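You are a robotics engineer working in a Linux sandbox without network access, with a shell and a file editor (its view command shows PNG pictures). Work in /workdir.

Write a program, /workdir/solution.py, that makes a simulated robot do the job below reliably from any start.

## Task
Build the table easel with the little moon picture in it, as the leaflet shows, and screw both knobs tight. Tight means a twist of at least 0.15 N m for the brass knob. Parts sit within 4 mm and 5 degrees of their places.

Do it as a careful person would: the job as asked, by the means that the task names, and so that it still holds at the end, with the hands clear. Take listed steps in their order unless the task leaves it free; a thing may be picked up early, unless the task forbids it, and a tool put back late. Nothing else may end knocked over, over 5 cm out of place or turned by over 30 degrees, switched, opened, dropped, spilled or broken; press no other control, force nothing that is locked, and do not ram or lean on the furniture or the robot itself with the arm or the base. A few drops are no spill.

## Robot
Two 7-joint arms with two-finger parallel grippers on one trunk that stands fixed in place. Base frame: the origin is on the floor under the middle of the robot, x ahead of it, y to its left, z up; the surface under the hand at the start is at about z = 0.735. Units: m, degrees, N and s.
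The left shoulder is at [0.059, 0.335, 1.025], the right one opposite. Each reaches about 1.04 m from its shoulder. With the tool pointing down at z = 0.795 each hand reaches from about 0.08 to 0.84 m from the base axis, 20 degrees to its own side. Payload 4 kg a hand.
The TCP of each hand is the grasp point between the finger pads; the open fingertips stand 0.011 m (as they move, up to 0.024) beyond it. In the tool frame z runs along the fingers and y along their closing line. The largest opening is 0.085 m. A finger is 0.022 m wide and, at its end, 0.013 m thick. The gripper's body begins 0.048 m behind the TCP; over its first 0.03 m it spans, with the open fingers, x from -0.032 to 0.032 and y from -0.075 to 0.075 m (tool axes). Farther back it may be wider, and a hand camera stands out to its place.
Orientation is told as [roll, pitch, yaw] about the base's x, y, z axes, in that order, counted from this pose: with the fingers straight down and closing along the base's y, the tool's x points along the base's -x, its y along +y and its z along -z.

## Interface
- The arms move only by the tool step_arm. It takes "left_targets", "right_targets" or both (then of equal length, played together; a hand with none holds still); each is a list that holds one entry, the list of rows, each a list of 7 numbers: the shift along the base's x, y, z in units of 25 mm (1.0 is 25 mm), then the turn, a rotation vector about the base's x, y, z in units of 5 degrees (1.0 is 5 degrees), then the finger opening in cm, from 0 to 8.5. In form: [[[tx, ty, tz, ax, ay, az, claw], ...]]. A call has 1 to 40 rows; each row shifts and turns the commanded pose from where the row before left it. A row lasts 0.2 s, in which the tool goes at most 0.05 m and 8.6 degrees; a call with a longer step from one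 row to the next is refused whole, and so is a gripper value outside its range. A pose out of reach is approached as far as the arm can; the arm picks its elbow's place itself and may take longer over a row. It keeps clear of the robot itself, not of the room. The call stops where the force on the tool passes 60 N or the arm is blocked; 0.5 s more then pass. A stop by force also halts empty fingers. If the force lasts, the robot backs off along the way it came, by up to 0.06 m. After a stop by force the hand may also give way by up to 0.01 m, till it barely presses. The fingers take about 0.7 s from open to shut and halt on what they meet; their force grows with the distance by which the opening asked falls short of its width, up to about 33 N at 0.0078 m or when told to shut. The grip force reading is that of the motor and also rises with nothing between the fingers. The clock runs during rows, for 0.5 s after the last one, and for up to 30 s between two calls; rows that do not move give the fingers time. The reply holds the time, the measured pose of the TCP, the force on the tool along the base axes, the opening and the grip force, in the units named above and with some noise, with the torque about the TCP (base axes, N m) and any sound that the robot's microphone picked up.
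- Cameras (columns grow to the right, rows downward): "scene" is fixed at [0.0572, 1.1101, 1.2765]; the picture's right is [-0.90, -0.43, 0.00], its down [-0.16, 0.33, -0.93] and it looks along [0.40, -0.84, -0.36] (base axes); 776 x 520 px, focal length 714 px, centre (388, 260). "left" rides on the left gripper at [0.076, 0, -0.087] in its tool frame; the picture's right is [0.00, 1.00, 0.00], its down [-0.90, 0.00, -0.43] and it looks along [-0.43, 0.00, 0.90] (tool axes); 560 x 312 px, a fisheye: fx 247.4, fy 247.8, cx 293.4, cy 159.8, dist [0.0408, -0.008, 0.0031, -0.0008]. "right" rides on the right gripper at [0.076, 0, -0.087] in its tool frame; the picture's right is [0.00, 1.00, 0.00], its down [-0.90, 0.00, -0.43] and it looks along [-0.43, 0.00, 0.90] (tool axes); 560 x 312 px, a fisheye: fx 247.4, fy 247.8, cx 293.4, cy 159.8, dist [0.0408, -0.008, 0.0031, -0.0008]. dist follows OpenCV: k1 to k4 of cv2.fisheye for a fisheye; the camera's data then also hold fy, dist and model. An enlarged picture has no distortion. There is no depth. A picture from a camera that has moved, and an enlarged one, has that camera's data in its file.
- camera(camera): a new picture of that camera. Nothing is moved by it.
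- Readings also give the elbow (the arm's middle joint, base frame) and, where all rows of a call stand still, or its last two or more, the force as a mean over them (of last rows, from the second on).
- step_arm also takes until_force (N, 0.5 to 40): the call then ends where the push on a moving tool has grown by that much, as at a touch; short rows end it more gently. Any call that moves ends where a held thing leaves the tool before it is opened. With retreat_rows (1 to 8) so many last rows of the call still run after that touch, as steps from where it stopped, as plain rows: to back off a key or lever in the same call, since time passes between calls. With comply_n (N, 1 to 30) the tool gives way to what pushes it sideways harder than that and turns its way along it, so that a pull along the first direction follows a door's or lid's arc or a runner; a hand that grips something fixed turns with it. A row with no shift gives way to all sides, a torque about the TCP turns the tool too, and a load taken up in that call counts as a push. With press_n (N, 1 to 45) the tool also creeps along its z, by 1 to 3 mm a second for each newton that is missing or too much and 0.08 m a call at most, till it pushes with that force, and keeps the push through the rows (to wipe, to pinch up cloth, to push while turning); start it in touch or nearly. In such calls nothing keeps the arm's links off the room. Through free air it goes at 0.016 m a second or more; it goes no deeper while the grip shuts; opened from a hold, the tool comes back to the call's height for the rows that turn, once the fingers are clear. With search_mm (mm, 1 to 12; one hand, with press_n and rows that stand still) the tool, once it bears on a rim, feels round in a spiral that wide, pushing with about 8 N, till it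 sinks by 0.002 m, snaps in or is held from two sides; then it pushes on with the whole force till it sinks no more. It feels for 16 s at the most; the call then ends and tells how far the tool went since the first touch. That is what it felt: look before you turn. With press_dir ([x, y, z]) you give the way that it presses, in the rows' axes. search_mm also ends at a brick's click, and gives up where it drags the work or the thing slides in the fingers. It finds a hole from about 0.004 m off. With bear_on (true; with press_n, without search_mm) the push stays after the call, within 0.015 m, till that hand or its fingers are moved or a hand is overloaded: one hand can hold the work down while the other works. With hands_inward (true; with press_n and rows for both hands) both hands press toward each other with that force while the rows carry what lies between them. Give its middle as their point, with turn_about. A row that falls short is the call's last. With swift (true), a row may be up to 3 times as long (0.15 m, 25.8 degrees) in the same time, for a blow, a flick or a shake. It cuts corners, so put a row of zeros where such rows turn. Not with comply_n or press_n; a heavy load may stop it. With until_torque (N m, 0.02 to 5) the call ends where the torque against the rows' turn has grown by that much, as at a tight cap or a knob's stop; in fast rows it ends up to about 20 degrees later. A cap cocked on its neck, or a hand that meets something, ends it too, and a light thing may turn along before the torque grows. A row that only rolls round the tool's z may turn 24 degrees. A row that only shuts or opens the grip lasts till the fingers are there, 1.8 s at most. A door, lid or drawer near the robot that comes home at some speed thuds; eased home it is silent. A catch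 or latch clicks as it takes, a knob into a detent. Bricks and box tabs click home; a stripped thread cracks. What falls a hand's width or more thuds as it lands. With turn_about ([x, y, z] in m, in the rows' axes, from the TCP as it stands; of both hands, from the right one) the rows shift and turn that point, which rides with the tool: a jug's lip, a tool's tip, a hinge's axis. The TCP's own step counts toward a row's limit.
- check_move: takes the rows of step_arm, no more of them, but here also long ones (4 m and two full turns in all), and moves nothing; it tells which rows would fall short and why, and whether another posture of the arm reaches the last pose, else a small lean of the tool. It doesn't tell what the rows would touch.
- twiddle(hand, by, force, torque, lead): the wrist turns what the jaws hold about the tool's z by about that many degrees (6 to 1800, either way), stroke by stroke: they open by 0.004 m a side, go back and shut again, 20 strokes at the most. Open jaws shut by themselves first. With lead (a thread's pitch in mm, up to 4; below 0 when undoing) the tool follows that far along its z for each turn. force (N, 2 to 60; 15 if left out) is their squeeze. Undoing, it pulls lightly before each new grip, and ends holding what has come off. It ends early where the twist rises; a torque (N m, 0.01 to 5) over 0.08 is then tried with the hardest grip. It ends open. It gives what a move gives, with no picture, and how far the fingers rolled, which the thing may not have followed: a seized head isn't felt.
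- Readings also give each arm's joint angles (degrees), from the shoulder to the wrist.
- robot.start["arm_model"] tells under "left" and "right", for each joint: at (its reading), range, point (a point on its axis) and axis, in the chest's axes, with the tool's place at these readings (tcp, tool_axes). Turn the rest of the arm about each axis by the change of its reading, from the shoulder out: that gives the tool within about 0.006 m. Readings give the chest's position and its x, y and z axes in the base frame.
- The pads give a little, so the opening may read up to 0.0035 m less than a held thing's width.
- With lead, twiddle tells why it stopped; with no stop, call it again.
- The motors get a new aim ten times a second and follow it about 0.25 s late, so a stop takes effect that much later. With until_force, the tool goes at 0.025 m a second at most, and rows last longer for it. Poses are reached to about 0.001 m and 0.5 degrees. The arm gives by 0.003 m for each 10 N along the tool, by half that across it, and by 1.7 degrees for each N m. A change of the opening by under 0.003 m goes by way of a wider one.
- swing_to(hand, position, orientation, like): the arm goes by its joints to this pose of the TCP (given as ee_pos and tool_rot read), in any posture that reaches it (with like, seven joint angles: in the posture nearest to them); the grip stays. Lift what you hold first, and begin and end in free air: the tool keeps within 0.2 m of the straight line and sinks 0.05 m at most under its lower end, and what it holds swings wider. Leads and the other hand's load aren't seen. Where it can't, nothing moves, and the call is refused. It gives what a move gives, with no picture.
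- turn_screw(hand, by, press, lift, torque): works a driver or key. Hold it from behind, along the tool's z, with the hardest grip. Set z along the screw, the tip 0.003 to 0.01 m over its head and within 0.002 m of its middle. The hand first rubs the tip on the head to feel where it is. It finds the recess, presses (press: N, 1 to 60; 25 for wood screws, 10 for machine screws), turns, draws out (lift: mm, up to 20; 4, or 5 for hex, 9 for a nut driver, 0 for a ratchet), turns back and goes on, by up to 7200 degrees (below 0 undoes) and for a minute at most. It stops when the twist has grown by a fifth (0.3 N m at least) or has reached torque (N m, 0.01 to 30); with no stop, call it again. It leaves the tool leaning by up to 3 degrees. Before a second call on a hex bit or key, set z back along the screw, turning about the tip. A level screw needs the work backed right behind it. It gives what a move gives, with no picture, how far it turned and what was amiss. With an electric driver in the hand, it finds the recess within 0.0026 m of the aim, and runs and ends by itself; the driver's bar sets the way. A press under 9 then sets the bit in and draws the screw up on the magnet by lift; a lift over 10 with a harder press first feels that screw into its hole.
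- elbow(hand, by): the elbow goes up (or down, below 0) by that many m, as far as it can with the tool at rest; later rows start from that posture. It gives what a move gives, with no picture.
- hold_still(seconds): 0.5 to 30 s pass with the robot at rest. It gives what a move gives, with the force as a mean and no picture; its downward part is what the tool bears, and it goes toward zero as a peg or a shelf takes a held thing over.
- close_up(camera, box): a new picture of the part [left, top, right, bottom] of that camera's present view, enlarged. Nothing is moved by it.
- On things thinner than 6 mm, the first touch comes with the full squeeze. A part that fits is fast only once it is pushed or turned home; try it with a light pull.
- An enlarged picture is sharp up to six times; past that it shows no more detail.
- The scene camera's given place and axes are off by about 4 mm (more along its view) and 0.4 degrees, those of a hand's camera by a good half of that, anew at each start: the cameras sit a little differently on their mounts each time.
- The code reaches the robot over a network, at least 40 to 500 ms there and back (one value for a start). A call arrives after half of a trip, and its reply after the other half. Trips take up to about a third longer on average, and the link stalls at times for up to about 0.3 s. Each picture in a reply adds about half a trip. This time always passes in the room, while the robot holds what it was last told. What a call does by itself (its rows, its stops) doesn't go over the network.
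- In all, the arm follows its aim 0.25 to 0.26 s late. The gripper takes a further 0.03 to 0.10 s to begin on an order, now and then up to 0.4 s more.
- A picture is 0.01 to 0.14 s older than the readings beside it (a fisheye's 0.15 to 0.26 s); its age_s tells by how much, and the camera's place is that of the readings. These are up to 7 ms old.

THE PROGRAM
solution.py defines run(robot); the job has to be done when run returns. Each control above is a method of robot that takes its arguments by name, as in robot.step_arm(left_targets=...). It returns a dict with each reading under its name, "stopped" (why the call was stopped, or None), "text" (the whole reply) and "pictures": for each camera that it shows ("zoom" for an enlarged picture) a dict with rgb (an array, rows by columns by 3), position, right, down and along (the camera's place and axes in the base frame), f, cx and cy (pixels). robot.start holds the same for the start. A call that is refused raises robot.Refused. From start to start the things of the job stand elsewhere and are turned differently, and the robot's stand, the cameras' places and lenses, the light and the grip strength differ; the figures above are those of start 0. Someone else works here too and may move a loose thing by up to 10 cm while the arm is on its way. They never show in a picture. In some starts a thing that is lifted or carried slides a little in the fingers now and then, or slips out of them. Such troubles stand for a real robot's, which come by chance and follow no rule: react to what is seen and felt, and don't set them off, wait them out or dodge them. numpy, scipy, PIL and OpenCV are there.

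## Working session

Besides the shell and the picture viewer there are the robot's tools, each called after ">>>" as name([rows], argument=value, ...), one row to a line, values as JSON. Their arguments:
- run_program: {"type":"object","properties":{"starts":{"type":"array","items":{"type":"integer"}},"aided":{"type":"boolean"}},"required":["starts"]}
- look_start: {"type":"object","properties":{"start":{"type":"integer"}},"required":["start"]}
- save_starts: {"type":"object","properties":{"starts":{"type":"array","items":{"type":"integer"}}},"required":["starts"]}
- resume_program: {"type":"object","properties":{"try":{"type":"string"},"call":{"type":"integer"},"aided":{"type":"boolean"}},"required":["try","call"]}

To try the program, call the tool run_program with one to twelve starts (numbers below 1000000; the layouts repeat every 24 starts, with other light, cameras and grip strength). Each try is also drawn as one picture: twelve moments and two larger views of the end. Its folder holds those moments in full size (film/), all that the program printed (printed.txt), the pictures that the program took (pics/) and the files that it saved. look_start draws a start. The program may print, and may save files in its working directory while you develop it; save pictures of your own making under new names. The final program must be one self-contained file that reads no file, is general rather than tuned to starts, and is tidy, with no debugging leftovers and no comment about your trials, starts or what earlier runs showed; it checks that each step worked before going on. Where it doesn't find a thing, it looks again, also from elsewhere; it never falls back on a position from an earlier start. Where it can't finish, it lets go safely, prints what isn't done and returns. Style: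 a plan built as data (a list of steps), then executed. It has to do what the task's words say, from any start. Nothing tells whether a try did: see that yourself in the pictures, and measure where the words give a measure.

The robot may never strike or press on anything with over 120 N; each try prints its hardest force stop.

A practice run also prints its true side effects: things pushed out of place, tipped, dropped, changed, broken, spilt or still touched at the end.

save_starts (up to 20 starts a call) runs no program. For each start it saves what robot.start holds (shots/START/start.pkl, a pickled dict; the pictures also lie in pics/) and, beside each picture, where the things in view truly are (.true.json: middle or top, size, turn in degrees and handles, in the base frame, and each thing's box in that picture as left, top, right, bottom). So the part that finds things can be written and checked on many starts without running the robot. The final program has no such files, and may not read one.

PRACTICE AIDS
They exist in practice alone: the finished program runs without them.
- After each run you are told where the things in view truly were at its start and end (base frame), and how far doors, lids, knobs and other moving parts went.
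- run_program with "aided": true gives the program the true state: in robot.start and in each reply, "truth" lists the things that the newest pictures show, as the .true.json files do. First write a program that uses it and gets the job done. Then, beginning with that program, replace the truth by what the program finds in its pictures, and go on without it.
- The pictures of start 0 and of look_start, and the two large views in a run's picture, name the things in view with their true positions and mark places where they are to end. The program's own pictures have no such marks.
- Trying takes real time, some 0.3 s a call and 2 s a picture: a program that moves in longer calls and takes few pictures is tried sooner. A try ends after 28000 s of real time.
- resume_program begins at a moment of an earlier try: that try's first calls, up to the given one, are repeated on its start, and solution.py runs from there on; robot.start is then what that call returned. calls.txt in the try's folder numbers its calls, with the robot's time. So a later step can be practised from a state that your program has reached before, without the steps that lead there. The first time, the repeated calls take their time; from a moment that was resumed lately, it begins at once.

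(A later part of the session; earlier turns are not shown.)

```bash
cd /workdir; cat src/25_vision.py src/30_arms.py
```

```text
# ---------------------------------------------------------------- vision

ENOUGH_EDGES = 0.55
ON_TABLE = (20, 20, 0.05, 0.02, 0.02, 15)
COARSE = (12, 8, 5, 3, 2, 1)
FINE = (3, 2, 1.2, 0.8)
MOUNT_SPREAD = np.r_[1.7 * MM, 1.7 * MM, 3 * MM, np.radians((0.2, 0.2, 0.2))]


def twist_pose(twist):
    return frame(twist[:3], rodrigues(twist[3:]))


class View:
    """An enlarged picture. `mount` is its camera's error (shift, turn), shared by all its pictures."""

    def __init__(self, picture, mount, blockers):
        axes = np.array([picture['right'], picture['down'], picture['along']]).T
        self.given = frame(picture['position'], Rotation.from_matrix(axes).as_matrix())
        self.mount, self.blockers = mount, blockers
        self.focal, self.centre = picture['f'], np.array([picture['cx'], picture['cy']]) - 0.5
        self.image = cv2.GaussianBlur(picture['rgb'].astype(np.float32), (0, 0), 0.7)
        pixels = self.image[::8, ::8].reshape(-1, 3)
        colourfulness = np.ptp(pixels, axis=1) / (pixels.max(1) + 1)
        dull = (colourfulness <= np.percentile(colourfulness, 50)) & (pixels.max(1) < 245)
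        self.grey = np.median(pixels[dull], axis=0) + 1 if dull.any() else np.full(3, 200.0)

    @property
    def pose(self):
        return self.given @ twist_pose(self.mount)

    def project(self, points):
        local = apply(inverse(self.pose), points)
        return self.focal * local[..., :2] / np.maximum(local[..., 2:], 1e-4) + self.centre

    def pixels_per_mm(self, point):
        return self.focal * MM / max(apply(inverse(self.pose), point)[2], 0.08)

    def shows(self, points, blockers):
        pixels = self.project(points)
        shown = ((pixels > 5) & (pixels < np.array(self.image.shape[1::-1]) - 6)).all(1)
        shown[shown] = ~(self.blockers + blockers).hide(points[shown], self.pose[:3, 3])
        return shown

    def sample(self, pixels):
        """The colours at a two-dimensional array of pixel places."""
        return cv2.remap(self.image, pixels.astype(np.float32), None, cv2.INTER_LINEAR,
                         borderMode=cv2.BORDER_REPLICATE)

    def tint(self, pixels):
        """Hue, saturation and brightness, relative to the grey of the picture."""
        return cv2.split(cv2.cvtColor((self.sample(pixels) / self.grey).astype(np.float32), cv2.COLOR_RGB2HSV))

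    def edges_near(self, pixels, along, window):
        """How far across its direction each edge really is, and how plainly it shows (0 to 1)."""
        steps = np.arange(-window - 2, window + 2.1, 0.5)
        across = pixels[:, None] + (along[:, ::-1] * (-1, 1))[:, None] * steps[:, None]
        profile = sum(self.sample(across + k * along[:, None]) for k in (-1.5, 0, 1.5)) / 3
        slope = np.linalg.norm(profile[:, 2:] - profile[:, :-2], axis=2) / (profile[:, 1:-1].mean(2) + 60)
        before, here, after = slope[:, :-2], slope[:, 1:-1], slope[:, 2:]
        merit = np.sqrt(here) * np.exp(-(steps[2:-2] / window) ** 2) * ((here >= before) & (here > after))
        best = np.arange(len(pixels)), merit.argmax(1)
        finer = (before - after)[best] / ((before + after - 2 * here)[best] - 1e-9) / 4
        plainness = ((here[best] - 0.025) / 0.075).clip(0, 1) * (merit[best] > 0)
        return steps[2:-2][best[1]] + finer.clip(-1, 1), plainness


def match(shape, pose, view, blockers, window):
    """The edges of a thing in one view: points, directions in the picture, misses and weights."""
    points, tangents = shape.outline(apply(inverse(pose), view.pose[:3, 3]))
    points, tangents = apply(pose, points), tangents @ pose[:3, :3].T
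    shown = view.shows(points, blockers)
    points, pixels = points[shown], view.project(points[shown])
    along = unit(view.project(points + 1e-4 * tangents[shown]) - pixels)
    misses, weights = view.edges_near(pixels, along, window) if len(points) else (np.zeros(0),) * 2
    return points, along, misses, weights


def fit(shape, pose, views, blockers, spread=ON_TABLE, pivot=None, windows=COARSE, calibrate=False):
    """Move a pose till the thing's edges lie on those in the views.

    spread (mm and degrees, in the pivot's axes) tells how far it may be off, windows (mm) how far
    to look for an edge in each round. With calibrate, the cameras' mounts are fitted too.
    """
    pivot = frame(apply(pose, shape.middle)) if pivot is None else pivot
    local, twist = inverse(pivot) @ pose, np.zeros(6)
    mounts = list({id(view.mount): view.mount for view in views}.values()) if calibrate else []
    spread = np.r_[np.multiply(spread[:3], MM), np.radians(spread[3:]), np.tile(MOUNT_SPREAD, len(mounts))]
    for window in windows:
        found = []
        for view in views:
            width = max(2.0, window * view.pixels_per_mm(apply(pose, shape.middle)))
            points, along, miss, weight = match(shape, pose, view, blockers, width)
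            camera = view.pose
            seen, across = apply(inverse(camera), points), along[:, ::-1] * (-1, 1)
            rate = view.focal / seen[:, 2:] * np.c_[across, -(across * seen[:, :2]).sum(1) / seen[:, 2]]
            push = rate @ camera[:3, :3].T @ pivot[:3, :3]
            columns = [push, np.cross(apply(inverse(pivot), points), push)]
            columns += [-np.c_[rate, np.cross(seen, rate)] * (view.mount is mount) for mount in mounts]
            found.append((np.hstack(columns), miss, weight, np.full(len(miss), width)))
        rows, misses, weights, widths = map(np.concatenate, zip(*found))
        step, state = np.zeros(len(spread)), np.concatenate([twist, *mounts])
        for scale in (1.0, 0.5, 0.3, 0.2):
            trust = weights / (1 + ((misses - rows @ step) / np.maximum(widths * scale, 0.5)) ** 2)
            step = np.linalg.solve((rows.T * trust) @ rows + np.diag(spread ** -2.0),
                                   (rows.T * trust) @ misses - state / spread ** 2)
        for k, unknown in enumerate([twist, *mounts]):
            unknown += step[6 * k:6 * k + 6]
        pose = pivot @ twist_pose(twist) @ local
    return pose


def support(shape, pose, views, blockers, tolerance=0.6):
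    """How well the views bear out a pose: the weight of the evidence, and the share of edges found."""
    hits, coloured = [], []
    for view in views:
        width = max(1.2, tolerance * view.pixels_per_mm(apply(pose, shape.middle)))
        _, _, misses, weights = match(shape, pose, view, blockers, 2 * width)
        hits.extend(weights * np.exp(-(misses / width) ** 2 / 2))
        core = apply(pose, shape.core)
        core = core[view.shows(core, blockers)]
        if shape.colour and len(core):
            coloured.extend(shape.colour(*view.tint(view.project(core)[None]))[0])
    found = sum(hits) * min(1.0, 2 * np.mean(coloured or [0.5]))
    return found - 0.45 * len(hits), found / max(len(hits), 25)


def best_fit(shape, guesses, views, blockers, tolerance=0.6, **options):
    """Of several guesses, the fitted pose that the views bear out best, or None."""
    poses = [fit(shape, guess, views, blockers, **options) for guess in guesses]
    rated = [(*support(shape, pose, views, blockers, tolerance), k) for k, pose in enumerate(poses)]
    borne_out = [(evidence, k) for evidence, share, k in rated if share > ENOUGH_EDGES]
    return poses[max(borne_out)[1]] if borne_out else None


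def table_grid(area, cell, height):
    x, y = np.meshgrid(np.arange(*area[0], cell), np.arange(*area[1], cell))
    return np.dstack([x, y, np.full_like(x, TABLE_Z + height)])


def shown_on_grid(view, grid, blockers, every=4):
    coarse = grid[every // 2::every, every // 2::every]
    shown = view.shows(coarse.reshape(-1, 3), blockers).reshape(coarse.shape[:2])
    return cv2.resize(shown.astype(np.float32), grid.shape[1::-1])


def peaks(score, count, apart):
    score = score.copy()
    for _ in range(count):
        _, best, _, (column, row) = cv2.minMaxLoc(score)
        if best > 0.15:
            yield row, column
        cv2.circle(score, (column, row), apart, 0, -1)


def guess_by_outline(shape, rest, views, blockers, area, count=4, cell=0.0025):
    """Poses at which the rim of the thing's top lies on edges in the views."""
    points = apply(rest, shape.edges[:, 0])
    tangents, one, other = (shape.edges[:, k] @ rest[:3, :3].T for k in (1, 2, 3))
    level = tangents.any(1) & (np.abs(tangents[:, 2]) < 0.3) & (np.maximum(one[:, 2], other[:, 2]) > 0.7)
    rim = level & (points[:, 2] > points[level, 2].max() - 0.007)
    middle = (points[rim].max(0) + points[rim].min(0)) / 2
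    grid = table_grid(area, cell, middle[2])
    maps, seen = np.zeros((8, *grid.shape[:2]), np.float32), 0
    for view in views:
        flat, shown = np.log(view.sample(view.project(grid)) + 60), shown_on_grid(view, grid, blockers)
        gx, gy = cv2.Sobel(flat, -1, 1, 0), cv2.Sobel(flat, -1, 0, 1)
        slopes = [np.linalg.norm(gx * np.sin(a) - gy * np.cos(a), axis=2) for a in np.arange(8) * np.pi / 8]
        for k in range(8):
            plain = ((slopes[k] - slopes[k - 4] - 0.15) / 0.6).clip(0, 1).astype(np.float32)
            maps[k] += shown * cv2.GaussianBlur(cv2.dilate(plain, None), (0, 0), 0.8)
        seen = seen + shown
    pad, (rows, columns) = int(0.1 / cell), grid.shape[:2]
    maps = np.pad(maps / np.maximum(seen, 1), ((0, 0), (pad, pad), (pad, pad)))
    yaws, scores = np.arange(0, 360, 5), []
    for yaw in yaws:
        offsets = np.round(apply(spin(Z, yaw), points[rim] - middle) / cell).astype(int) + pad
        ways = np.round((heading(tangents[rim].T) + yaw) / 22.5).astype(int) % 8
        scores.append(sum(maps[k, j:j + rows, i:i + columns] for (i, j, _), k in zip(offsets, ways)) / len(ways))
    best = yaws[np.argmax(scores, axis=0)]
    return [on_table(*grid[at][:2], best[at] + flip) @ shift(*-middle[:2]) @ rest
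            for at in peaks(np.max(scores, axis=0), count, int(0.015 / cell)) for flip in (0, 180)]


def guess_by_colour(shape, rest, views, blockers, area, count=4, cell=0.0025):
    """Poses at which a small round thing lies on a spot of its colour."""
    middle = apply(rest, shape.middle)
    grid = table_grid(area, cell, middle[2])
    shown = [shown_on_grid(view, grid, blockers) for view in views]
    spots = sum(s * shape.colour(*view.tint(view.project(grid))) for s, view in zip(shown, views))
    spots = spots / np.maximum(sum(shown), 1)
    score = cv2.GaussianBlur(spots, (0, 0), 0.006 / cell) - cv2.GaussianBlur(spots, (0, 0), 0.02 / cell)
    return [on_table(*grid[at][:2], turn) @ shift(2 * MM) @ shift(*-middle[:2]) @ rest
            for at in peaks(score, count, int(0.02 / cell)) for turn in (0, 120, 240)]


def search(shape, views, blockers, area, tolerance=0.6):
    """The pose of a thing that rests somewhere on the table, or None."""
    guess, windows = (guess_by_colour, (4, 3, 2, 1)) if shape is KNOB else (guess_by_outline, COARSE)
    guesses = [pose for pose in guess(shape, shape.rest, views, blockers, area)
               if shape.boxes.at(pose).gap(blockers) > -6 * MM]
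    return best_fit(shape, guesses, views, blockers, tolerance, windows=windows)


def clutter(views, known, area, cell=0.005, coarse=4):
    """Columns that hold all the colourful things on the table which are not among the known ones."""
    grid = table_grid(area, cell, 0)
    heights, verdicts = np.zeros(grid.shape[:2], np.float32), []
    for view in views:
        hue, saturation, brightness = view.tint(view.project(grid))
        colourful = (saturation > 0.25) & (brightness > 0.5) & ((hue < 185) | (hue > 260))
        colourful = cv2.dilate(cv2.erode(colourful.astype(np.float32), np.ones((2, 2))), None)
        verdicts.append((2 * colourful - 1) * (shown_on_grid(view, grid, known.grown(0.008), 1) > 0.5))
    for height in np.arange(0.01, 0.14, 0.01):
        votes = []
        for view, verdict in zip(views, verdicts):
            eye = view.pose[:3, 3]
            behind = eye + (grid - eye) * (eye[2] - TABLE_Z) / (eye[2] - TABLE_Z - height)
            places = (behind - grid[0, 0])[..., :2] / cell
            votes.append(cv2.remap(verdict, places.astype(np.float32), None, cv2.INTER_NEAREST))
        heights[(np.min(votes, axis=0) >= 0) & (np.sum(votes, axis=0) >= 2)] = height + 0.01
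    tops = cv2.dilate(heights, np.ones((coarse, coarse)), anchor=(0, 0))[::coarse, ::coarse]
    middles = grid[::coarse, ::coarse][tops > 0] + (coarse - 1) * cell / 2 * (X + Y)
    return Boxes([frame(middle) for middle in middles],
                 [(coarse * cell / 2, coarse * cell / 2, top) for top in tops[tops > 0]])


# ---------------------------------------------------------------- arms

DOWN = frame(axes=np.diag([-1.0, 1.0, -1.0]))
HAND_CAMERA = frame((0.076, 0, -0.087), np.array([Y, unit(np.array([-0.9026, 0, -0.4306])),
                                                  unit(np.array([-0.4306, 0, 0.9026]))]).T)
SIGHT_LINE = 11.5
OPEN = 0.085
WRIST_BACK = 0.31
ARM_REACH = 0.727
HAND_BODY = Boxes.spans((-31, 31, -42, 42, -100, -47), (-20, 20, -74, 74, -96, -31),
                        (-37, 37, -37, 37, -240, -100), (-44, 44, -44, 44, -355, -240),
                        (-53, -28, -15, 15, -121, -82), (30, 78, -48, 48, -169, -139))
CAMERA_BODY = Boxes.spans((62, 101, -15, 15, -116, -81), (30, 70, -8, 8, -126, -100))


def fingertip(width):
    """How far the fingertips stand beyond the TCP at this opening."""
    return np.interp(width, (0, 0.014, 0.028, 0.043, 0.06, 0.075, 0.085),
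                     (0.024, 0.0239, 0.0231, 0.0215, 0.0185, 0.0145, 0.011))


def finger_boxes(width):
    half, tip = width / 2 / MM, fingertip(width) / MM
    return Boxes.join(Boxes.spans((-11, 11, side * half, side * (half + 13), tip - 39, tip),
                                  (-14, 14, side * (half + 1), side * (half + 31), tip - 54, tip - 39),
                                  (-19, 19, side * min(half, 20), side * (half + 14), -60, tip - 50))
                      for side in (-1, 1))


def hand_boxes(width):
    return (HAND_BODY + CAMERA_BODY).grown(2 * MM) + finger_boxes(width)


def viewpoint(target, away, azimuth, lean, yaw):
    """The tool's pose at which its camera looks at a point, leaning from straight down toward an azimuth."""
    sight = spin(Z, azimuth) @ spin(Y, -lean) @ spin(Z, yaw - azimuth)
    axes = (sight @ spin(Y, SIGHT_LINE) @ DOWN)[:3, :3]
    return frame(target + away * sight[:3, 2] - axes @ HAND_CAMERA[:3, 3], axes)


def swing_twist(pose):
    """Split a tool's orientation into its lean from straight down and its turn about itself."""
    axis = np.cross(-Z, pose[:3, 2])
    swing = unit(axis) * np.arctan2(np.linalg.norm(axis), -pose[2, 2])
    return swing, heading(-rodrigues(-swing) @ pose[:3, 0])


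def glide(start, end, long_way=False, step=0.04, angle=8.0):
    """The poses, one row apart, of a straight move; the hand may turn the long way round."""
    (swing0, twist0), (swing1, twist1) = swing_twist(start), swing_twist(end)
    twist = wrap(twist1 - twist0)
    if long_way:
        twist -= np.copysign(360.0, twist)

    def pose_at(t):
        axes = rodrigues(swing0 + t * (swing1 - swing0)) @ (spin(Z, twist0 + t * twist) @ DOWN)[:3, :3]
        return frame(start[:3, 3] + t * (end[:3, 3] - start[:3, 3]), axes)

    rate = max(angle_between(pose_at(t), pose_at(t + 0.02)) for t in (0.0, 0.49, 0.98)) / 0.02
    count = int(np.ceil(max(distance(start, end) / step, rate / angle, 1)))
    return [pose_at(k / count) for k in range(1, count + 1)]


class Arm:
    """One arm: its readings, and a model that tells how it will follow a path."""

    def __init__(self, name, start):
        self.name = name
        self.side = 1 if name == 'left' else -1
        model = start['arm_model'][name]
        chest = frame(start['chest position'], np.array(start['chest axes']).T)
        self.zero = np.array(model['at'])
        self.limits = np.array(model['range'])
        self.points = apply(chest, model['point'])
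        self.axes = unit(np.array(model['axis']) @ chest[:3, :3].T)
        self.tool = chest @ frame(model['tcp'], Rotation.from_matrix(np.array(model['tool_axes']).T).as_matrix())
        self.shoulder = self.points[1]
        self.claw, self.mount, self.park, self.posture = OPEN, np.zeros(6), None, None
        self.read(start)

    def read(self, reply):
        axes = Rotation.from_euler('xyz', reply[f'{self.name}_tool_rot'], degrees=True).as_matrix()
        self.pose = frame(reply[f'{self.name}_ee_pos'], axes) @ DOWN
        self.joints = np.array(reply[f'{self.name}_joint angles'], float)
        self.width = reply[f'{self.name}_gripper_width']
        self.force = np.array(reply[f'{self.name}_ft_force'], float)
        self.torque = np.array(reply[f'{self.name}_wrist_torque'], float)

    def forward(self, joints):
        """The tool's pose, and each joint's axis and place."""
        turn, move = np.eye(3), np.zeros(3)
        axes, points = np.empty((7, 3)), np.empty((7, 3))
        for k, angle in enumerate(np.radians(joints - self.zero)):
            axes[k], points[k] = turn @ self.axes[k], turn @ self.points[k] + move
            turn = turn @ rodrigues(self.axes[k] * angle)
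            move = points[k] - turn @ self.points[k]
        return frame(move, turn) @ self.tool, axes, points

    def follow(self, joints, path):
        """The joint angles along a path, or None where the arm would not get through it well."""
        track = []
        for goal in path:
            if self.slack(goal) < 0:
                return None
            before = joints
            for share in (0.5, 1.0, 1.0):
                pose, axes, points = self.forward(joints)
                error = np.r_[goal[:3, 3] - pose[:3, 3], cv2.Rodrigues(goal[:3, :3] @ pose[:3, :3].T)[0].ravel()]
                jacobian = np.vstack([np.cross(axes, pose[:3, 3] - points).T, axes.T])
                step = jacobian.T @ np.linalg.solve(jacobian @ jacobian.T + 1e-4 * np.eye(6), error * share)
                joints = joints + np.degrees(step)
            beyond = np.maximum(self.limits[:, 0] + 2 - joints, joints - self.limits[:, 1] + 2)
            outward = (joints - before) * (joints - self.limits.mean(1)) > 0
            if (outward & (beyond > 0)).any() or np.abs(joints - before).max() > 35:
                return None
            track.append(joints)
        return track

    def slack(self, pose):
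        """How much farther from the shoulder the wrist could go than it is at this pose."""
        return ARM_REACH - np.linalg.norm(pose[:3, 3] - WRIST_BACK * pose[:3, 2] - self.shoulder)

    def within_reach(self, pose):
        """The pose, drawn toward the shoulder if it is out of reach."""
        inward = unit((self.shoulder - pose[:3, 3] + WRIST_BACK * pose[:3, 2]) * (1, 1, 0))
        return shift(*inward * 1.5 * max(0.0, 0.01 - self.slack(pose))) @ pose

    def link_boxes(self, joints):
        points = self.forward(joints)[2]
        poses, halves = [], []
        for a, b in ((points[1], points[3]), (points[3], points[5])):
            along = unit(b - a)
            across = unit(np.cross(along, Z + 0.01 * X))
            poses.append(frame((a + b) / 2, np.array([across, np.cross(along, across), along]).T))
            halves.append((0.046, 0.046, np.linalg.norm(b - a) / 2 + 0.04))
        return Boxes(poses, halves)

    def boxes(self):
        return hand_boxes(self.width).at(self.pose) + self.link_boxes(self.joints)

    def rows(self, path):
        """The rows of step_arm that lead from the measured pose along a path."""
        rows = []
        for before, after in zip([self.pose, *path], path):
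            move = (after[:3, 3] - before[:3, 3]) / 0.025
            turn = np.degrees(rotation_vector(after @ inverse(before))) / 5
            rows.append([float(v) for v in (*move, *turn, self.claw * 100)])
        return rows
```

```bash
cd /workdir; cat src/40_workplace.py src/50_handling.py
```

```text
# ---------------------------------------------------------------- the workplace

TRUNK = Boxes.spans((-150, 130, -200, 200, 0, 1120))
WIDE = [143, 0, 443, 200]
MARGIN = 0.012


class Part:
    """A part of the job. Its pose is kept relative to what carries it: a hand, a part, or nothing."""

    def __init__(self, shape, pose, carrier=None):
        self.shape, self.place, self.lost = shape, None, False
        self.put(pose, carrier)

    def put(self, pose, carrier):
        self.carrier, self.local = carrier, inverse(carrier.pose) @ pose if carrier else pose

    @property
    def pose(self):
        return self.carrier.pose @ self.local if self.carrier else self.local

    @pose.setter
    def pose(self, pose):
        self.put(pose, self.carrier)

    @property
    def middle(self):
        return apply(self.pose, self.shape.middle)

    def boxes(self):
        return self.shape.boxes.at(self.pose)

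    def rides(self, thing):
        return thing in (self, self.carrier) or (isinstance(self.carrier, Part) and self.carrier.rides(thing))


class Workplace:
    """The robot, and what it knows of the table and the parts."""

    def __init__(self, robot):
        self.robot = robot
        self.arms = [Arm(name, robot.start) for name in ('left', 'right')]
        self.parts, self.gripped = [], {}
        self.edge, self.leaflet, self.room = None, Boxes(), Boxes.spans((130, 1000, -900, 900, 0, 900))

    # What is where.

    def all(self, shape):
        return [part for part in self.parts if part.shape is shape]

    def one(self, shape):
        return self.all(shape)[0]

    def held(self, arm):
        return next((part for part in self.parts if part.carrier is arm), None)

    def arm_at(self, y):
        return self.arms[0 if y >= 0 else 1]

    def other(self, arm):
        return self.arms[arm is self.arms[0]]

    def solids(self, *without):
        """The boxes of the parts, but for the given things and all that they carry."""
        return Boxes.join(part.boxes() for part in self.parts if not any(map(part.rides, without)))

    def load(self, thing):
        """The boxes of all the parts that move with a hand or a part, in its own frame."""
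        return Boxes.join(part.boxes() for part in self.parts if part.rides(thing)).at(inverse(thing.pose))

    def obstacles(self, arm, *without):
        return self.room + TRUNK + self.other(arm).boxes() + self.solids(arm, *without)

    def screens(self, part):
        """What may hide a part from a camera."""
        return Boxes.join(other.shape.inner.at(other.pose) for other in self.parts
                          if other is not part and not other.lost) + self.leaflet

    @property
    def area(self):
        return (self.edge - 0.01, self.edge + 0.44), (-0.66, 0.66)

    # Moving.

    def order(self, control, **arguments):
        """Call a control that moves, take in its readings and notice what has left the fingers."""
        reply = getattr(self.robot, control)(**arguments)
        for arm in self.arms:
            arm.read(reply)
        for arm, width in list(self.gripped.items()):
            if arm.width < width - 4 * MM:
                part = self.let_go(arm)
                part.lost = True
                raise Trouble(f'the {part.shape.name} slipped out of the fingers')
        return reply

    def let_go(self, arm, carrier=None):
        part = self.held(arm)
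        part.put(part.pose, carrier)
        self.gripped.pop(arm, None)
        return part

    def drive(self, arm, path, rest=1, **options):
        """Follow a path; returns why the arm was stopped, if it was."""
        rows = arm.rows(path + path[-1:] * rest)
        for first in range(0, len(rows), 40):
            reply = self.order('step_arm', **{f'{arm.name}_targets': [rows[first:first + 40]]}, **options)
            if reply['stopped']:
                return reply['stopped']
        return None

    def set_claw(self, arm, opening):
        if abs(opening - arm.claw) > 3 * MM:
            arm.claw = opening
            self.drive(arm, [arm.pose], rest=0)

    def settle(self, arm, goal, pace=0.015):
        """Go straight to a pose nearby, and take out what is left of the error."""
        for _ in range(5):
            if distance(arm.pose, goal) < 0.3 * MM and angle_between(arm.pose, goal) < 0.2:
                break
            if self.drive(arm, glide(arm.pose, goal, step=pace, angle=4)):
                raise Trouble(f'the {arm.name} arm was stopped')

    def feel(self, arm, goal, force, pace=0.005, **options):
        """Go straight toward a pose till the push grows by `force`; returns what is left of the way."""
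        way = unit(goal[:3, 3] - arm.pose[:3, 3])
        self.drive(arm, glide(arm.pose, goal, step=pace), rest=0, until_force=force, **options)
        return (goal[:3, 3] - arm.pose[:3, 3]) @ way

    def go(self, arm, goal):
        """Go to a pose by a clear way."""
        moving = hand_boxes(arm.width) + self.load(arm)
        found = route(arm, arm.pose, arm.joints, goal, moving, self.obstacles(arm))
        if found is None:
            raise Trouble(f'the {arm.name} arm has no clear way')
        self.travel(arm, found[0])

    def travel(self, arm, path):
        if self.drive(arm, path) or distance(arm.pose, path[-1]) > 0.012:
            raise Trouble(f'the {arm.name} arm did not get through')

    def park(self, arm):
        """Bring an empty hand to its place over the table, in the arm's usual posture."""
        if distance(arm.pose, arm.park) > 0.01 or angle_between(arm.pose, arm.park) > 3:
            try:
                self.go(arm, arm.park)
            except Trouble:
                self.go(arm, arm.within_reach(shift(z=max(0.0, 1.1 - arm.pose[2, 3])) @ arm.pose))
            self.set_claw(arm, OPEN)
        if arm.posture is None:
            arm.posture = arm.joints
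        if np.abs(wrap(arm.joints - arm.posture)).max() > 12 or distance(arm.pose, arm.park) > 0.01:
            turn = Rotation.from_matrix((arm.park @ DOWN)[:3, :3]).as_euler('xyz', degrees=True)
            self.order('swing_to', hand=arm.name, position=arm.park[:3, 3].tolist(), orientation=turn.tolist(),
                       like=arm.posture.tolist())

    # Seeing.

    def picture(self, arm, subjects=()):
        """An enlarged picture of these parts, or a wide one."""
        box = WIDE
        if subjects:
            lens = self.robot.start['pictures'][arm.name]
            corners = Boxes.join(part.boxes() for part in subjects).grown(0.012).corners().reshape(-1, 3)
            rays = unit(apply(inverse(arm.pose @ HAND_CAMERA), corners))
            pixels = lens['f'] * unit(rays[:, :2]) * np.arccos(rays[:, 2:]) + (lens['cx'], lens['cy'])
            middle = ((pixels.max(0) + pixels.min(0)) / 2).clip((190, 45), (400, 265))
            half = (np.ptp(pixels, axis=0) / 2).clip(45, 150)
            box = np.r_[middle - half, middle + half].clip(0, (560, 312, 560, 312)).astype(int).tolist()
        own, other = (HAND_BODY + finger_boxes(arm.width)).at(arm.pose), self.other(arm)
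        blockers = own + (HAND_BODY + CAMERA_BODY + finger_boxes(other.width)).at(other.pose)
        zoom = self.robot.close_up(camera=arm.name, box=box)['pictures']['zoom']
        return View(zoom, arm.mount, blockers + other.link_boxes(other.joints))

    def aim(self, arm, subjects, away, leans, merit=lambda sight: 0.0, like=None, keep_off=Boxes()):
        """Bring a camera to where it sees the parts well; `merit` rates a line of sight."""
        corners = Boxes.join(part.boxes() for part in subjects).corners().reshape(-1, 3)
        target, like = (corners.max(0) + corners.min(0)) / 2, arm.pose if like is None else like
        screens = [self.screens(part) + self.other(arm).boxes() for part in subjects]
        obstacles, options = self.obstacles(arm) + keep_off, []
        for lean, azimuth in itertools.product(leans, range(0, 360, 20)):
            eye = (viewpoint(target, away, azimuth, lean, 0) @ HAND_CAMERA)[:3, 3]
            seen = [1 - screen.hide(apply(part.pose, part.shape.outline(apply(inverse(part.pose), eye))[0]), eye).mean()
                    for part, screen in zip(subjects, screens)]
            worth = seen[0] + np.mean(seen) + merit(unit(target - eye))
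            for yaw in range(0, 360, 30):
                pose = viewpoint(target, away, azimuth, lean, yaw)
                if arm.slack(pose) > 0.01:
                    options.append((angle_between(pose, like) / 400 + awkwardness(arm, pose) - worth, pose))
        hand = hand_boxes(OPEN)
        clear = (pose for _, pose in sorted(options, key=lambda option: option[0])
                 if hand.at(pose).gap(obstacles) > 0.025)
        for pose in itertools.islice(clear, 30):
            found = route(arm, arm.pose, arm.joints, pose, hand, obstacles)
            if found:
                self.set_claw(arm, OPEN)
                return self.travel(arm, found[0])
        raise Trouble(f'the {arm.name} camera has no clear view of the {subjects[0].shape.name}')

    def refit(self, part, views, spread=ON_TABLE, pivot=None, nudges=(np.eye(4),), windows=COARSE):
        """Correct a part's pose from the views; False if it is not about where it was thought to be."""
        pivot = frame(part.middle) if pivot is None else pivot
        guesses = [pivot @ nudge @ inverse(pivot) @ part.pose for nudge in nudges]
        pose = best_fit(part.shape, guesses, views, self.screens(part), spread=spread, pivot=pivot, windows=windows)
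        if pose is not None:
            part.pose = pose
        return pose is not None


# ---------------------------------------------------------------- planning

def awkwardness(arm, pose):
    """A cost for poses near the end of the arm's reach, or with the tool leaning far."""
    return 0.004 / (arm.slack(pose) + 0.01) + 0.15 * (1 + pose[2, 2])


def rehearse(arm, joints, path, moving, obstacles, margin):
    """The joint angles at the end of a path, or None if the arm would not get through it clear."""
    if any(moving.at(pose).gap(obstacles, 0.02) < margin for pose in path):
        return None
    track = arm.follow(joints, path)
    if track is None or any(arm.link_boxes(step).gap(obstacles, 0.02) < 0.005 for step in track[::-2]):
        return None
    return track[-1]


def route(arm, start, joints, goal, moving, obstacles):
    """A clear path from one pose to another, with the joint angles at its end, or None."""
    def raised(pose, height):
        return arm.within_reach(shift(z=max(0.0, height - pose[2, 3])) @ pose)

    def upright(pose):
        return arm.within_reach(frame(pose[:3, 3], (spin(Z, swing_twist(pose)[1]) @ DOWN)[:3, :3]))

    at_goal = moving.at(goal).gap(obstacles)
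    if at_goal < 0 or arm.slack(goal) < 0:
        return None
    margin = min(MARGIN, at_goal - MM, moving.at(start).gap(obstacles) - MM)
    top = max(start[2, 3], goal[2, 3])
    ways = [[goal]] + [[raised(start, top + more), raised(goal, top + more), goal] for more in (0, 0.05, 0.12)]
    for height in (max(top + 0.05, 0.95), 1.1):
        first, last = raised(start, height), raised(goal, height)
        ways.append([first, upright(first), upright(last), last, goal])
    for long_way, way in itertools.product((False, True), ways):
        path = []
        for a, b in zip([start, *way], way):
            if distance(a, b) > MM or angle_between(a, b) > 0.5 or b is goal:
                path += path[-1:] + glide(a, b, long_way and abs(wrap(swing_twist(a)[1] - swing_twist(b)[1])) > 1)
        end = rehearse(arm, joints, path, moving, obstacles, margin)
        if end is not None:
            return path, end
    return None


# ---------------------------------------------------------------- grips and carrying

Grip = namedtuple('Grip', 'pose width cost')
Move = namedtuple('Move', 'arm grip target way')
STAND_OFF = shift(z=-0.06)


def pinches(floor, width, spots, turns, leans, low=0.002):
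    """Grips in a part's frame. The fingertips end `low` over a floor frame, around a spot (x, y, cost) of it.

    At turn 0 they close along the floor's y, with the camera toward -x; a lean above 0 raises the camera.
    """
    grips = []
    for (x, y, cost), turn, (rank, lean) in itertools.product(spots, turns, enumerate(leans)):
        tip = shift(-np.clip(lean * 0.0003, -0.007, 0.007), 0, low + 0.011 * abs(np.sin(np.radians(lean))))
        pose = floor @ shift(x, y) @ spin(Z, turn) @ tip @ spin(Y, lean) @ DOWN @ shift(z=-fingertip(width))
        grips.append(Grip(pose, width, cost + 0.1 * rank))
    return grips


BOTH_WAYS, ALL_ROUND = (0, 180), range(0, 360, 30)
MIDDLE = [(0, -0.0075, 0), (0.02, -0.0075, 0.2), (-0.02, -0.0075, 0.2)]
ALONG_MAST = [(0.1, 0, 0), (0.085, 0, 0.15), (0.12, 0, 0.15), (0.14, 0, 0.4), (0.07, 0, 0.5)]
MOUNTING_GRIPS = {
    MAST: pinches(inverse(MAST.rest), 0.014, ALONG_MAST, [180], (-25, -12, 0, 10)),
    LEDGE: pinches(shift(z=PLATE), 0.005, [(0, -0.0265, 0)], BOTH_WAYS, (0,), low=0.0006),
    PICTURE: pinches(shift(z=0.086), 0.015, [(0, 0, 0), (0.02, 0, 0.2), (-0.02, 0, 0.2)], BOTH_WAYS, (0, 15, -15)),
    BAR: pinches(np.eye(4), 0.043, MIDDLE, BOTH_WAYS, (0, 15, -15, 30, -30)),
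    KNOB: pinches(np.eye(4), 0.0255, [(0, 0, 0)], ALL_ROUND, (0,)),
}
SHIFTING_GRIPS = {
    BASE: pinches(SEAT @ shift(z=-0.027), 0.034, [(0, 0, 0)], BOTH_WAYS, (0, 20, -20)),
    MAST: pinches(inverse(MAST.rest), 0.014, [(0.085, 0, 0), (0.05, 0, 0.3), (0.12, 0, 0.3), (0.02, 0, 0.6)],
                  BOTH_WAYS, (0, 25, -25)),
    LEDGE: pinches(np.eye(4), 0.043, MIDDLE, BOTH_WAYS, (0, 25, -25)),
    HOLDER: (pinches(np.eye(4), 0.08, [(0, -0.029, 0)], [-90], (50, 60))
             + pinches(np.eye(4), 0.08, [(0, -0.029, 0.1)], [90], (-30, -22, -38))),
    BAR: MOUNTING_GRIPS[BAR],
    KNOB: pinches(np.eye(4), 0.0255, [(0, 0, 0)], ALL_ROUND, (0, 20, -20, 35, -35, 50)),
}


def picking(part_pose, grip, rise):
    pick = part_pose @ grip.pose
    return [pick @ STAND_OFF, pick, shift(z=rise) @ pick]


def placing(target, grip, way):
    put = target @ grip.pose
    return [target @ shift(*offset) @ grip.pose for offset in way] + [put, put @ STAND_OFF]


def room_to_open(arm, grip, poses, obstacles):
    """How wide the fingers have room to open at all of these poses; 0 if there is no room or no reach."""
    if min(map(arm.slack, poses)) > 0.004:
        for opening in (min(OPEN, grip.width + 0.018), min(OPEN, grip.width + 0.008)):
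            hand = hand_boxes(opening) + finger_boxes(grip.width)
            if all(hand.at(pose).gap(obstacles, 0.01) > 0.4 * MM for pose in poses):
                return opening
    return 0


def choose_move(work, part, grips, targets, way, rise):
    """The easiest way to carry a part to one of the targets, rehearsed from end to end, or None."""
    load, options = work.load(part), []
    obstacles = {arm: work.obstacles(arm, part) for arm in work.arms}
    for arm, grip in itertools.product(work.arms, grips):
        picks = picking(part.pose, grip, rise)
        opening = room_to_open(arm, grip, picks, obstacles[arm])
        if opening and hand_boxes(opening).at(grip.pose).gap(load) > 0:
            for target in targets:
                puts = placing(target, grip, way)
                if min(map(arm.slack, puts)) > 0.004:
                    cost = (grip.cost + 0.3 * (opening < min(OPEN, grip.width + 0.01)) + distance(arm.pose, picks[1])
                            + angle_between(arm.pose, picks[1]) / 900 + angle_between(picks[1], puts[0]) / 400
                            + max(awkwardness(arm, pose) for pose in picks + puts))
                    options.append((cost, Move(arm, grip, target, way), picks, puts))
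    roomy = (option[1:] for option in sorted(options, key=lambda option: option[0])
             if room_to_open(*option[1][:2], option[3], obstacles[option[1].arm]))
    for move, picks, puts in itertools.islice(roomy, 16):
        if rehearse_move(move, picks, puts, load.at(inverse(move.grip.pose)), load.at(part.pose), obstacles[move.arm]):
            return move
    return None


def rehearse_move(move, picks, puts, load, standing, obstacles):
    arm, hand = move.arm, hand_boxes(move.grip.width)

    def straight(joints, poses):
        path = [pose for a, b in zip(poses, poses[1:]) for pose in glide(a, b)]
        return rehearse(arm, joints, path, hand, obstacles, 0)

    found = route(arm, arm.pose, arm.joints, picks[0], hand_boxes(OPEN), obstacles + standing)
    joints = found and straight(found[1], picks)
    found = joints is not None and route(arm, picks[-1], joints, puts[0], hand + load, obstacles)
    return bool(found) and straight(found[1], puts) is not None


def look_closely(work, arm, part, like):
    """Fit a loose part from near by, just before it is gripped."""
    riders = [other for other in work.parts if other.rides(part)]
    work.aim(arm, riders, 0.26, (10, 25, 40), like=like)
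    check_loose(work, part, [work.picture(arm, riders)])


def check_loose(work, part, views, spread=(6, 6, 0.05, 0.02, 0.02, 4)):
    before = part.pose
    upright = frame(before[:3, 3], before[:3, :3])
    if part.shape is PICTURE:
        seen = work.refit(part, views, (6, 6, 0.3, 3, 0.1, 4), upright, windows=COARSE[1:])
    else:
        seen = work.refit(part, views, spread, windows=COARSE[2:])
    if not seen:
        part.lost = True
        raise Trouble(f'the {part.shape.name} is no longer where it was')


def pick_up(work, part, move, rise):
    arm, grip = move.arm, move.grip
    look_closely(work, arm, part, part.pose @ grip.pose)
    work.go(arm, part.pose @ grip.pose @ STAND_OFF)
    check_loose(work, part, [work.picture(arm, [part])], (1.5, 1.5, 0.05, 0.02, 0.02, 0.7))
    pick = part.pose @ grip.pose
    opening = room_to_open(arm, grip, [pick], work.obstacles(arm, part))
    if not opening:
        raise Trouble(f'there is no room to grip the {part.shape.name}')
    work.set_claw(arm, opening)
    work.settle(arm, pick @ shift(z=-0.035))
    blocked = work.feel(arm, pick, 6) > 3 * MM
    if not blocked:
        work.settle(arm, pick)
        work.set_claw(arm, 0.0)
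    if blocked or not -4.5 * MM < arm.width - grip.width < 2 * MM:
        work.set_claw(arm, opening)
        work.settle(arm, arm.pose @ STAND_OFF)
        part.lost = True
        raise Trouble(f'the fingers did not close on the {part.shape.name}')
    part.put(arm.pose @ inverse(grip.pose), arm)
    work.gripped[arm] = arm.width
    work.drive(arm, glide(arm.pose, shift(z=rise) @ arm.pose, step=0.012), rest=0)


def release(work, move, carrier=None):
    """Open the fingers and draw the hand back."""
    arm, grip = move.arm, move.grip
    opening = room_to_open(arm, grip, [arm.pose], work.obstacles(arm)) or min(OPEN, grip.width + 0.008)
    work.let_go(arm, carrier)
    work.set_claw(arm, opening)
    work.drive(arm, glide(arm.pose, arm.pose @ STAND_OFF, step=0.015))


def set_down(work, move):
    """Stand the held part on the table at the move's target."""
    arm, part = move.arm, work.held(move.arm)
    put = move.target @ inverse(part.local)
    work.go(arm, move.target @ shift(*move.way[0]) @ inverse(part.local))
    work.feel(arm, shift(z=0.004) @ put, 3)
    work.feel(arm, shift(z=-0.002) @ put, 2, pace=0.001)
    release(work, move)


def free_sites(work, part, turns):
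    """Poses on the table where a part would stand clear of everything, the nearest first."""
    load, others = work.load(part), work.solids(part) + work.room.at(shift(z=-0.02))
    spots = table_grid(((work.edge + 0.03, work.edge + 0.32), (-0.4, 0.45)), 0.02, 0).reshape(-1, 3)
    here = part.middle * (1, 1, 0) + TABLE_Z * Z
    options = sorted(itertools.product(range(len(spots)), turns),
                     key=lambda option: np.linalg.norm(spots[option[0]] - here) + abs(option[1]) / 1500)
    for k, turn in options:
        pose = frame(spots[k]) @ spin(Z, turn) @ frame(-here) @ part.pose
        there = load.at(pose)
        if there.corners()[..., 0].min() > work.edge + 0.01 and there.gap(others) > 0.014:
            yield pose


def shift_part(work, part, sites):
    """Carry a loose part to the first of these sites that an arm can bring it to."""
    for site in itertools.islice(sites, 12):
        up = site[2, :3]
        move = choose_move(work, part, SHIFTING_GRIPS[part.shape], [site], [0.035 * up], 0.035)
        if move:
            pick_up(work, part, move, 0.035)
            return set_down(work, move)
    raise Trouble(f'there is no way to move the {part.shape.name}')
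```

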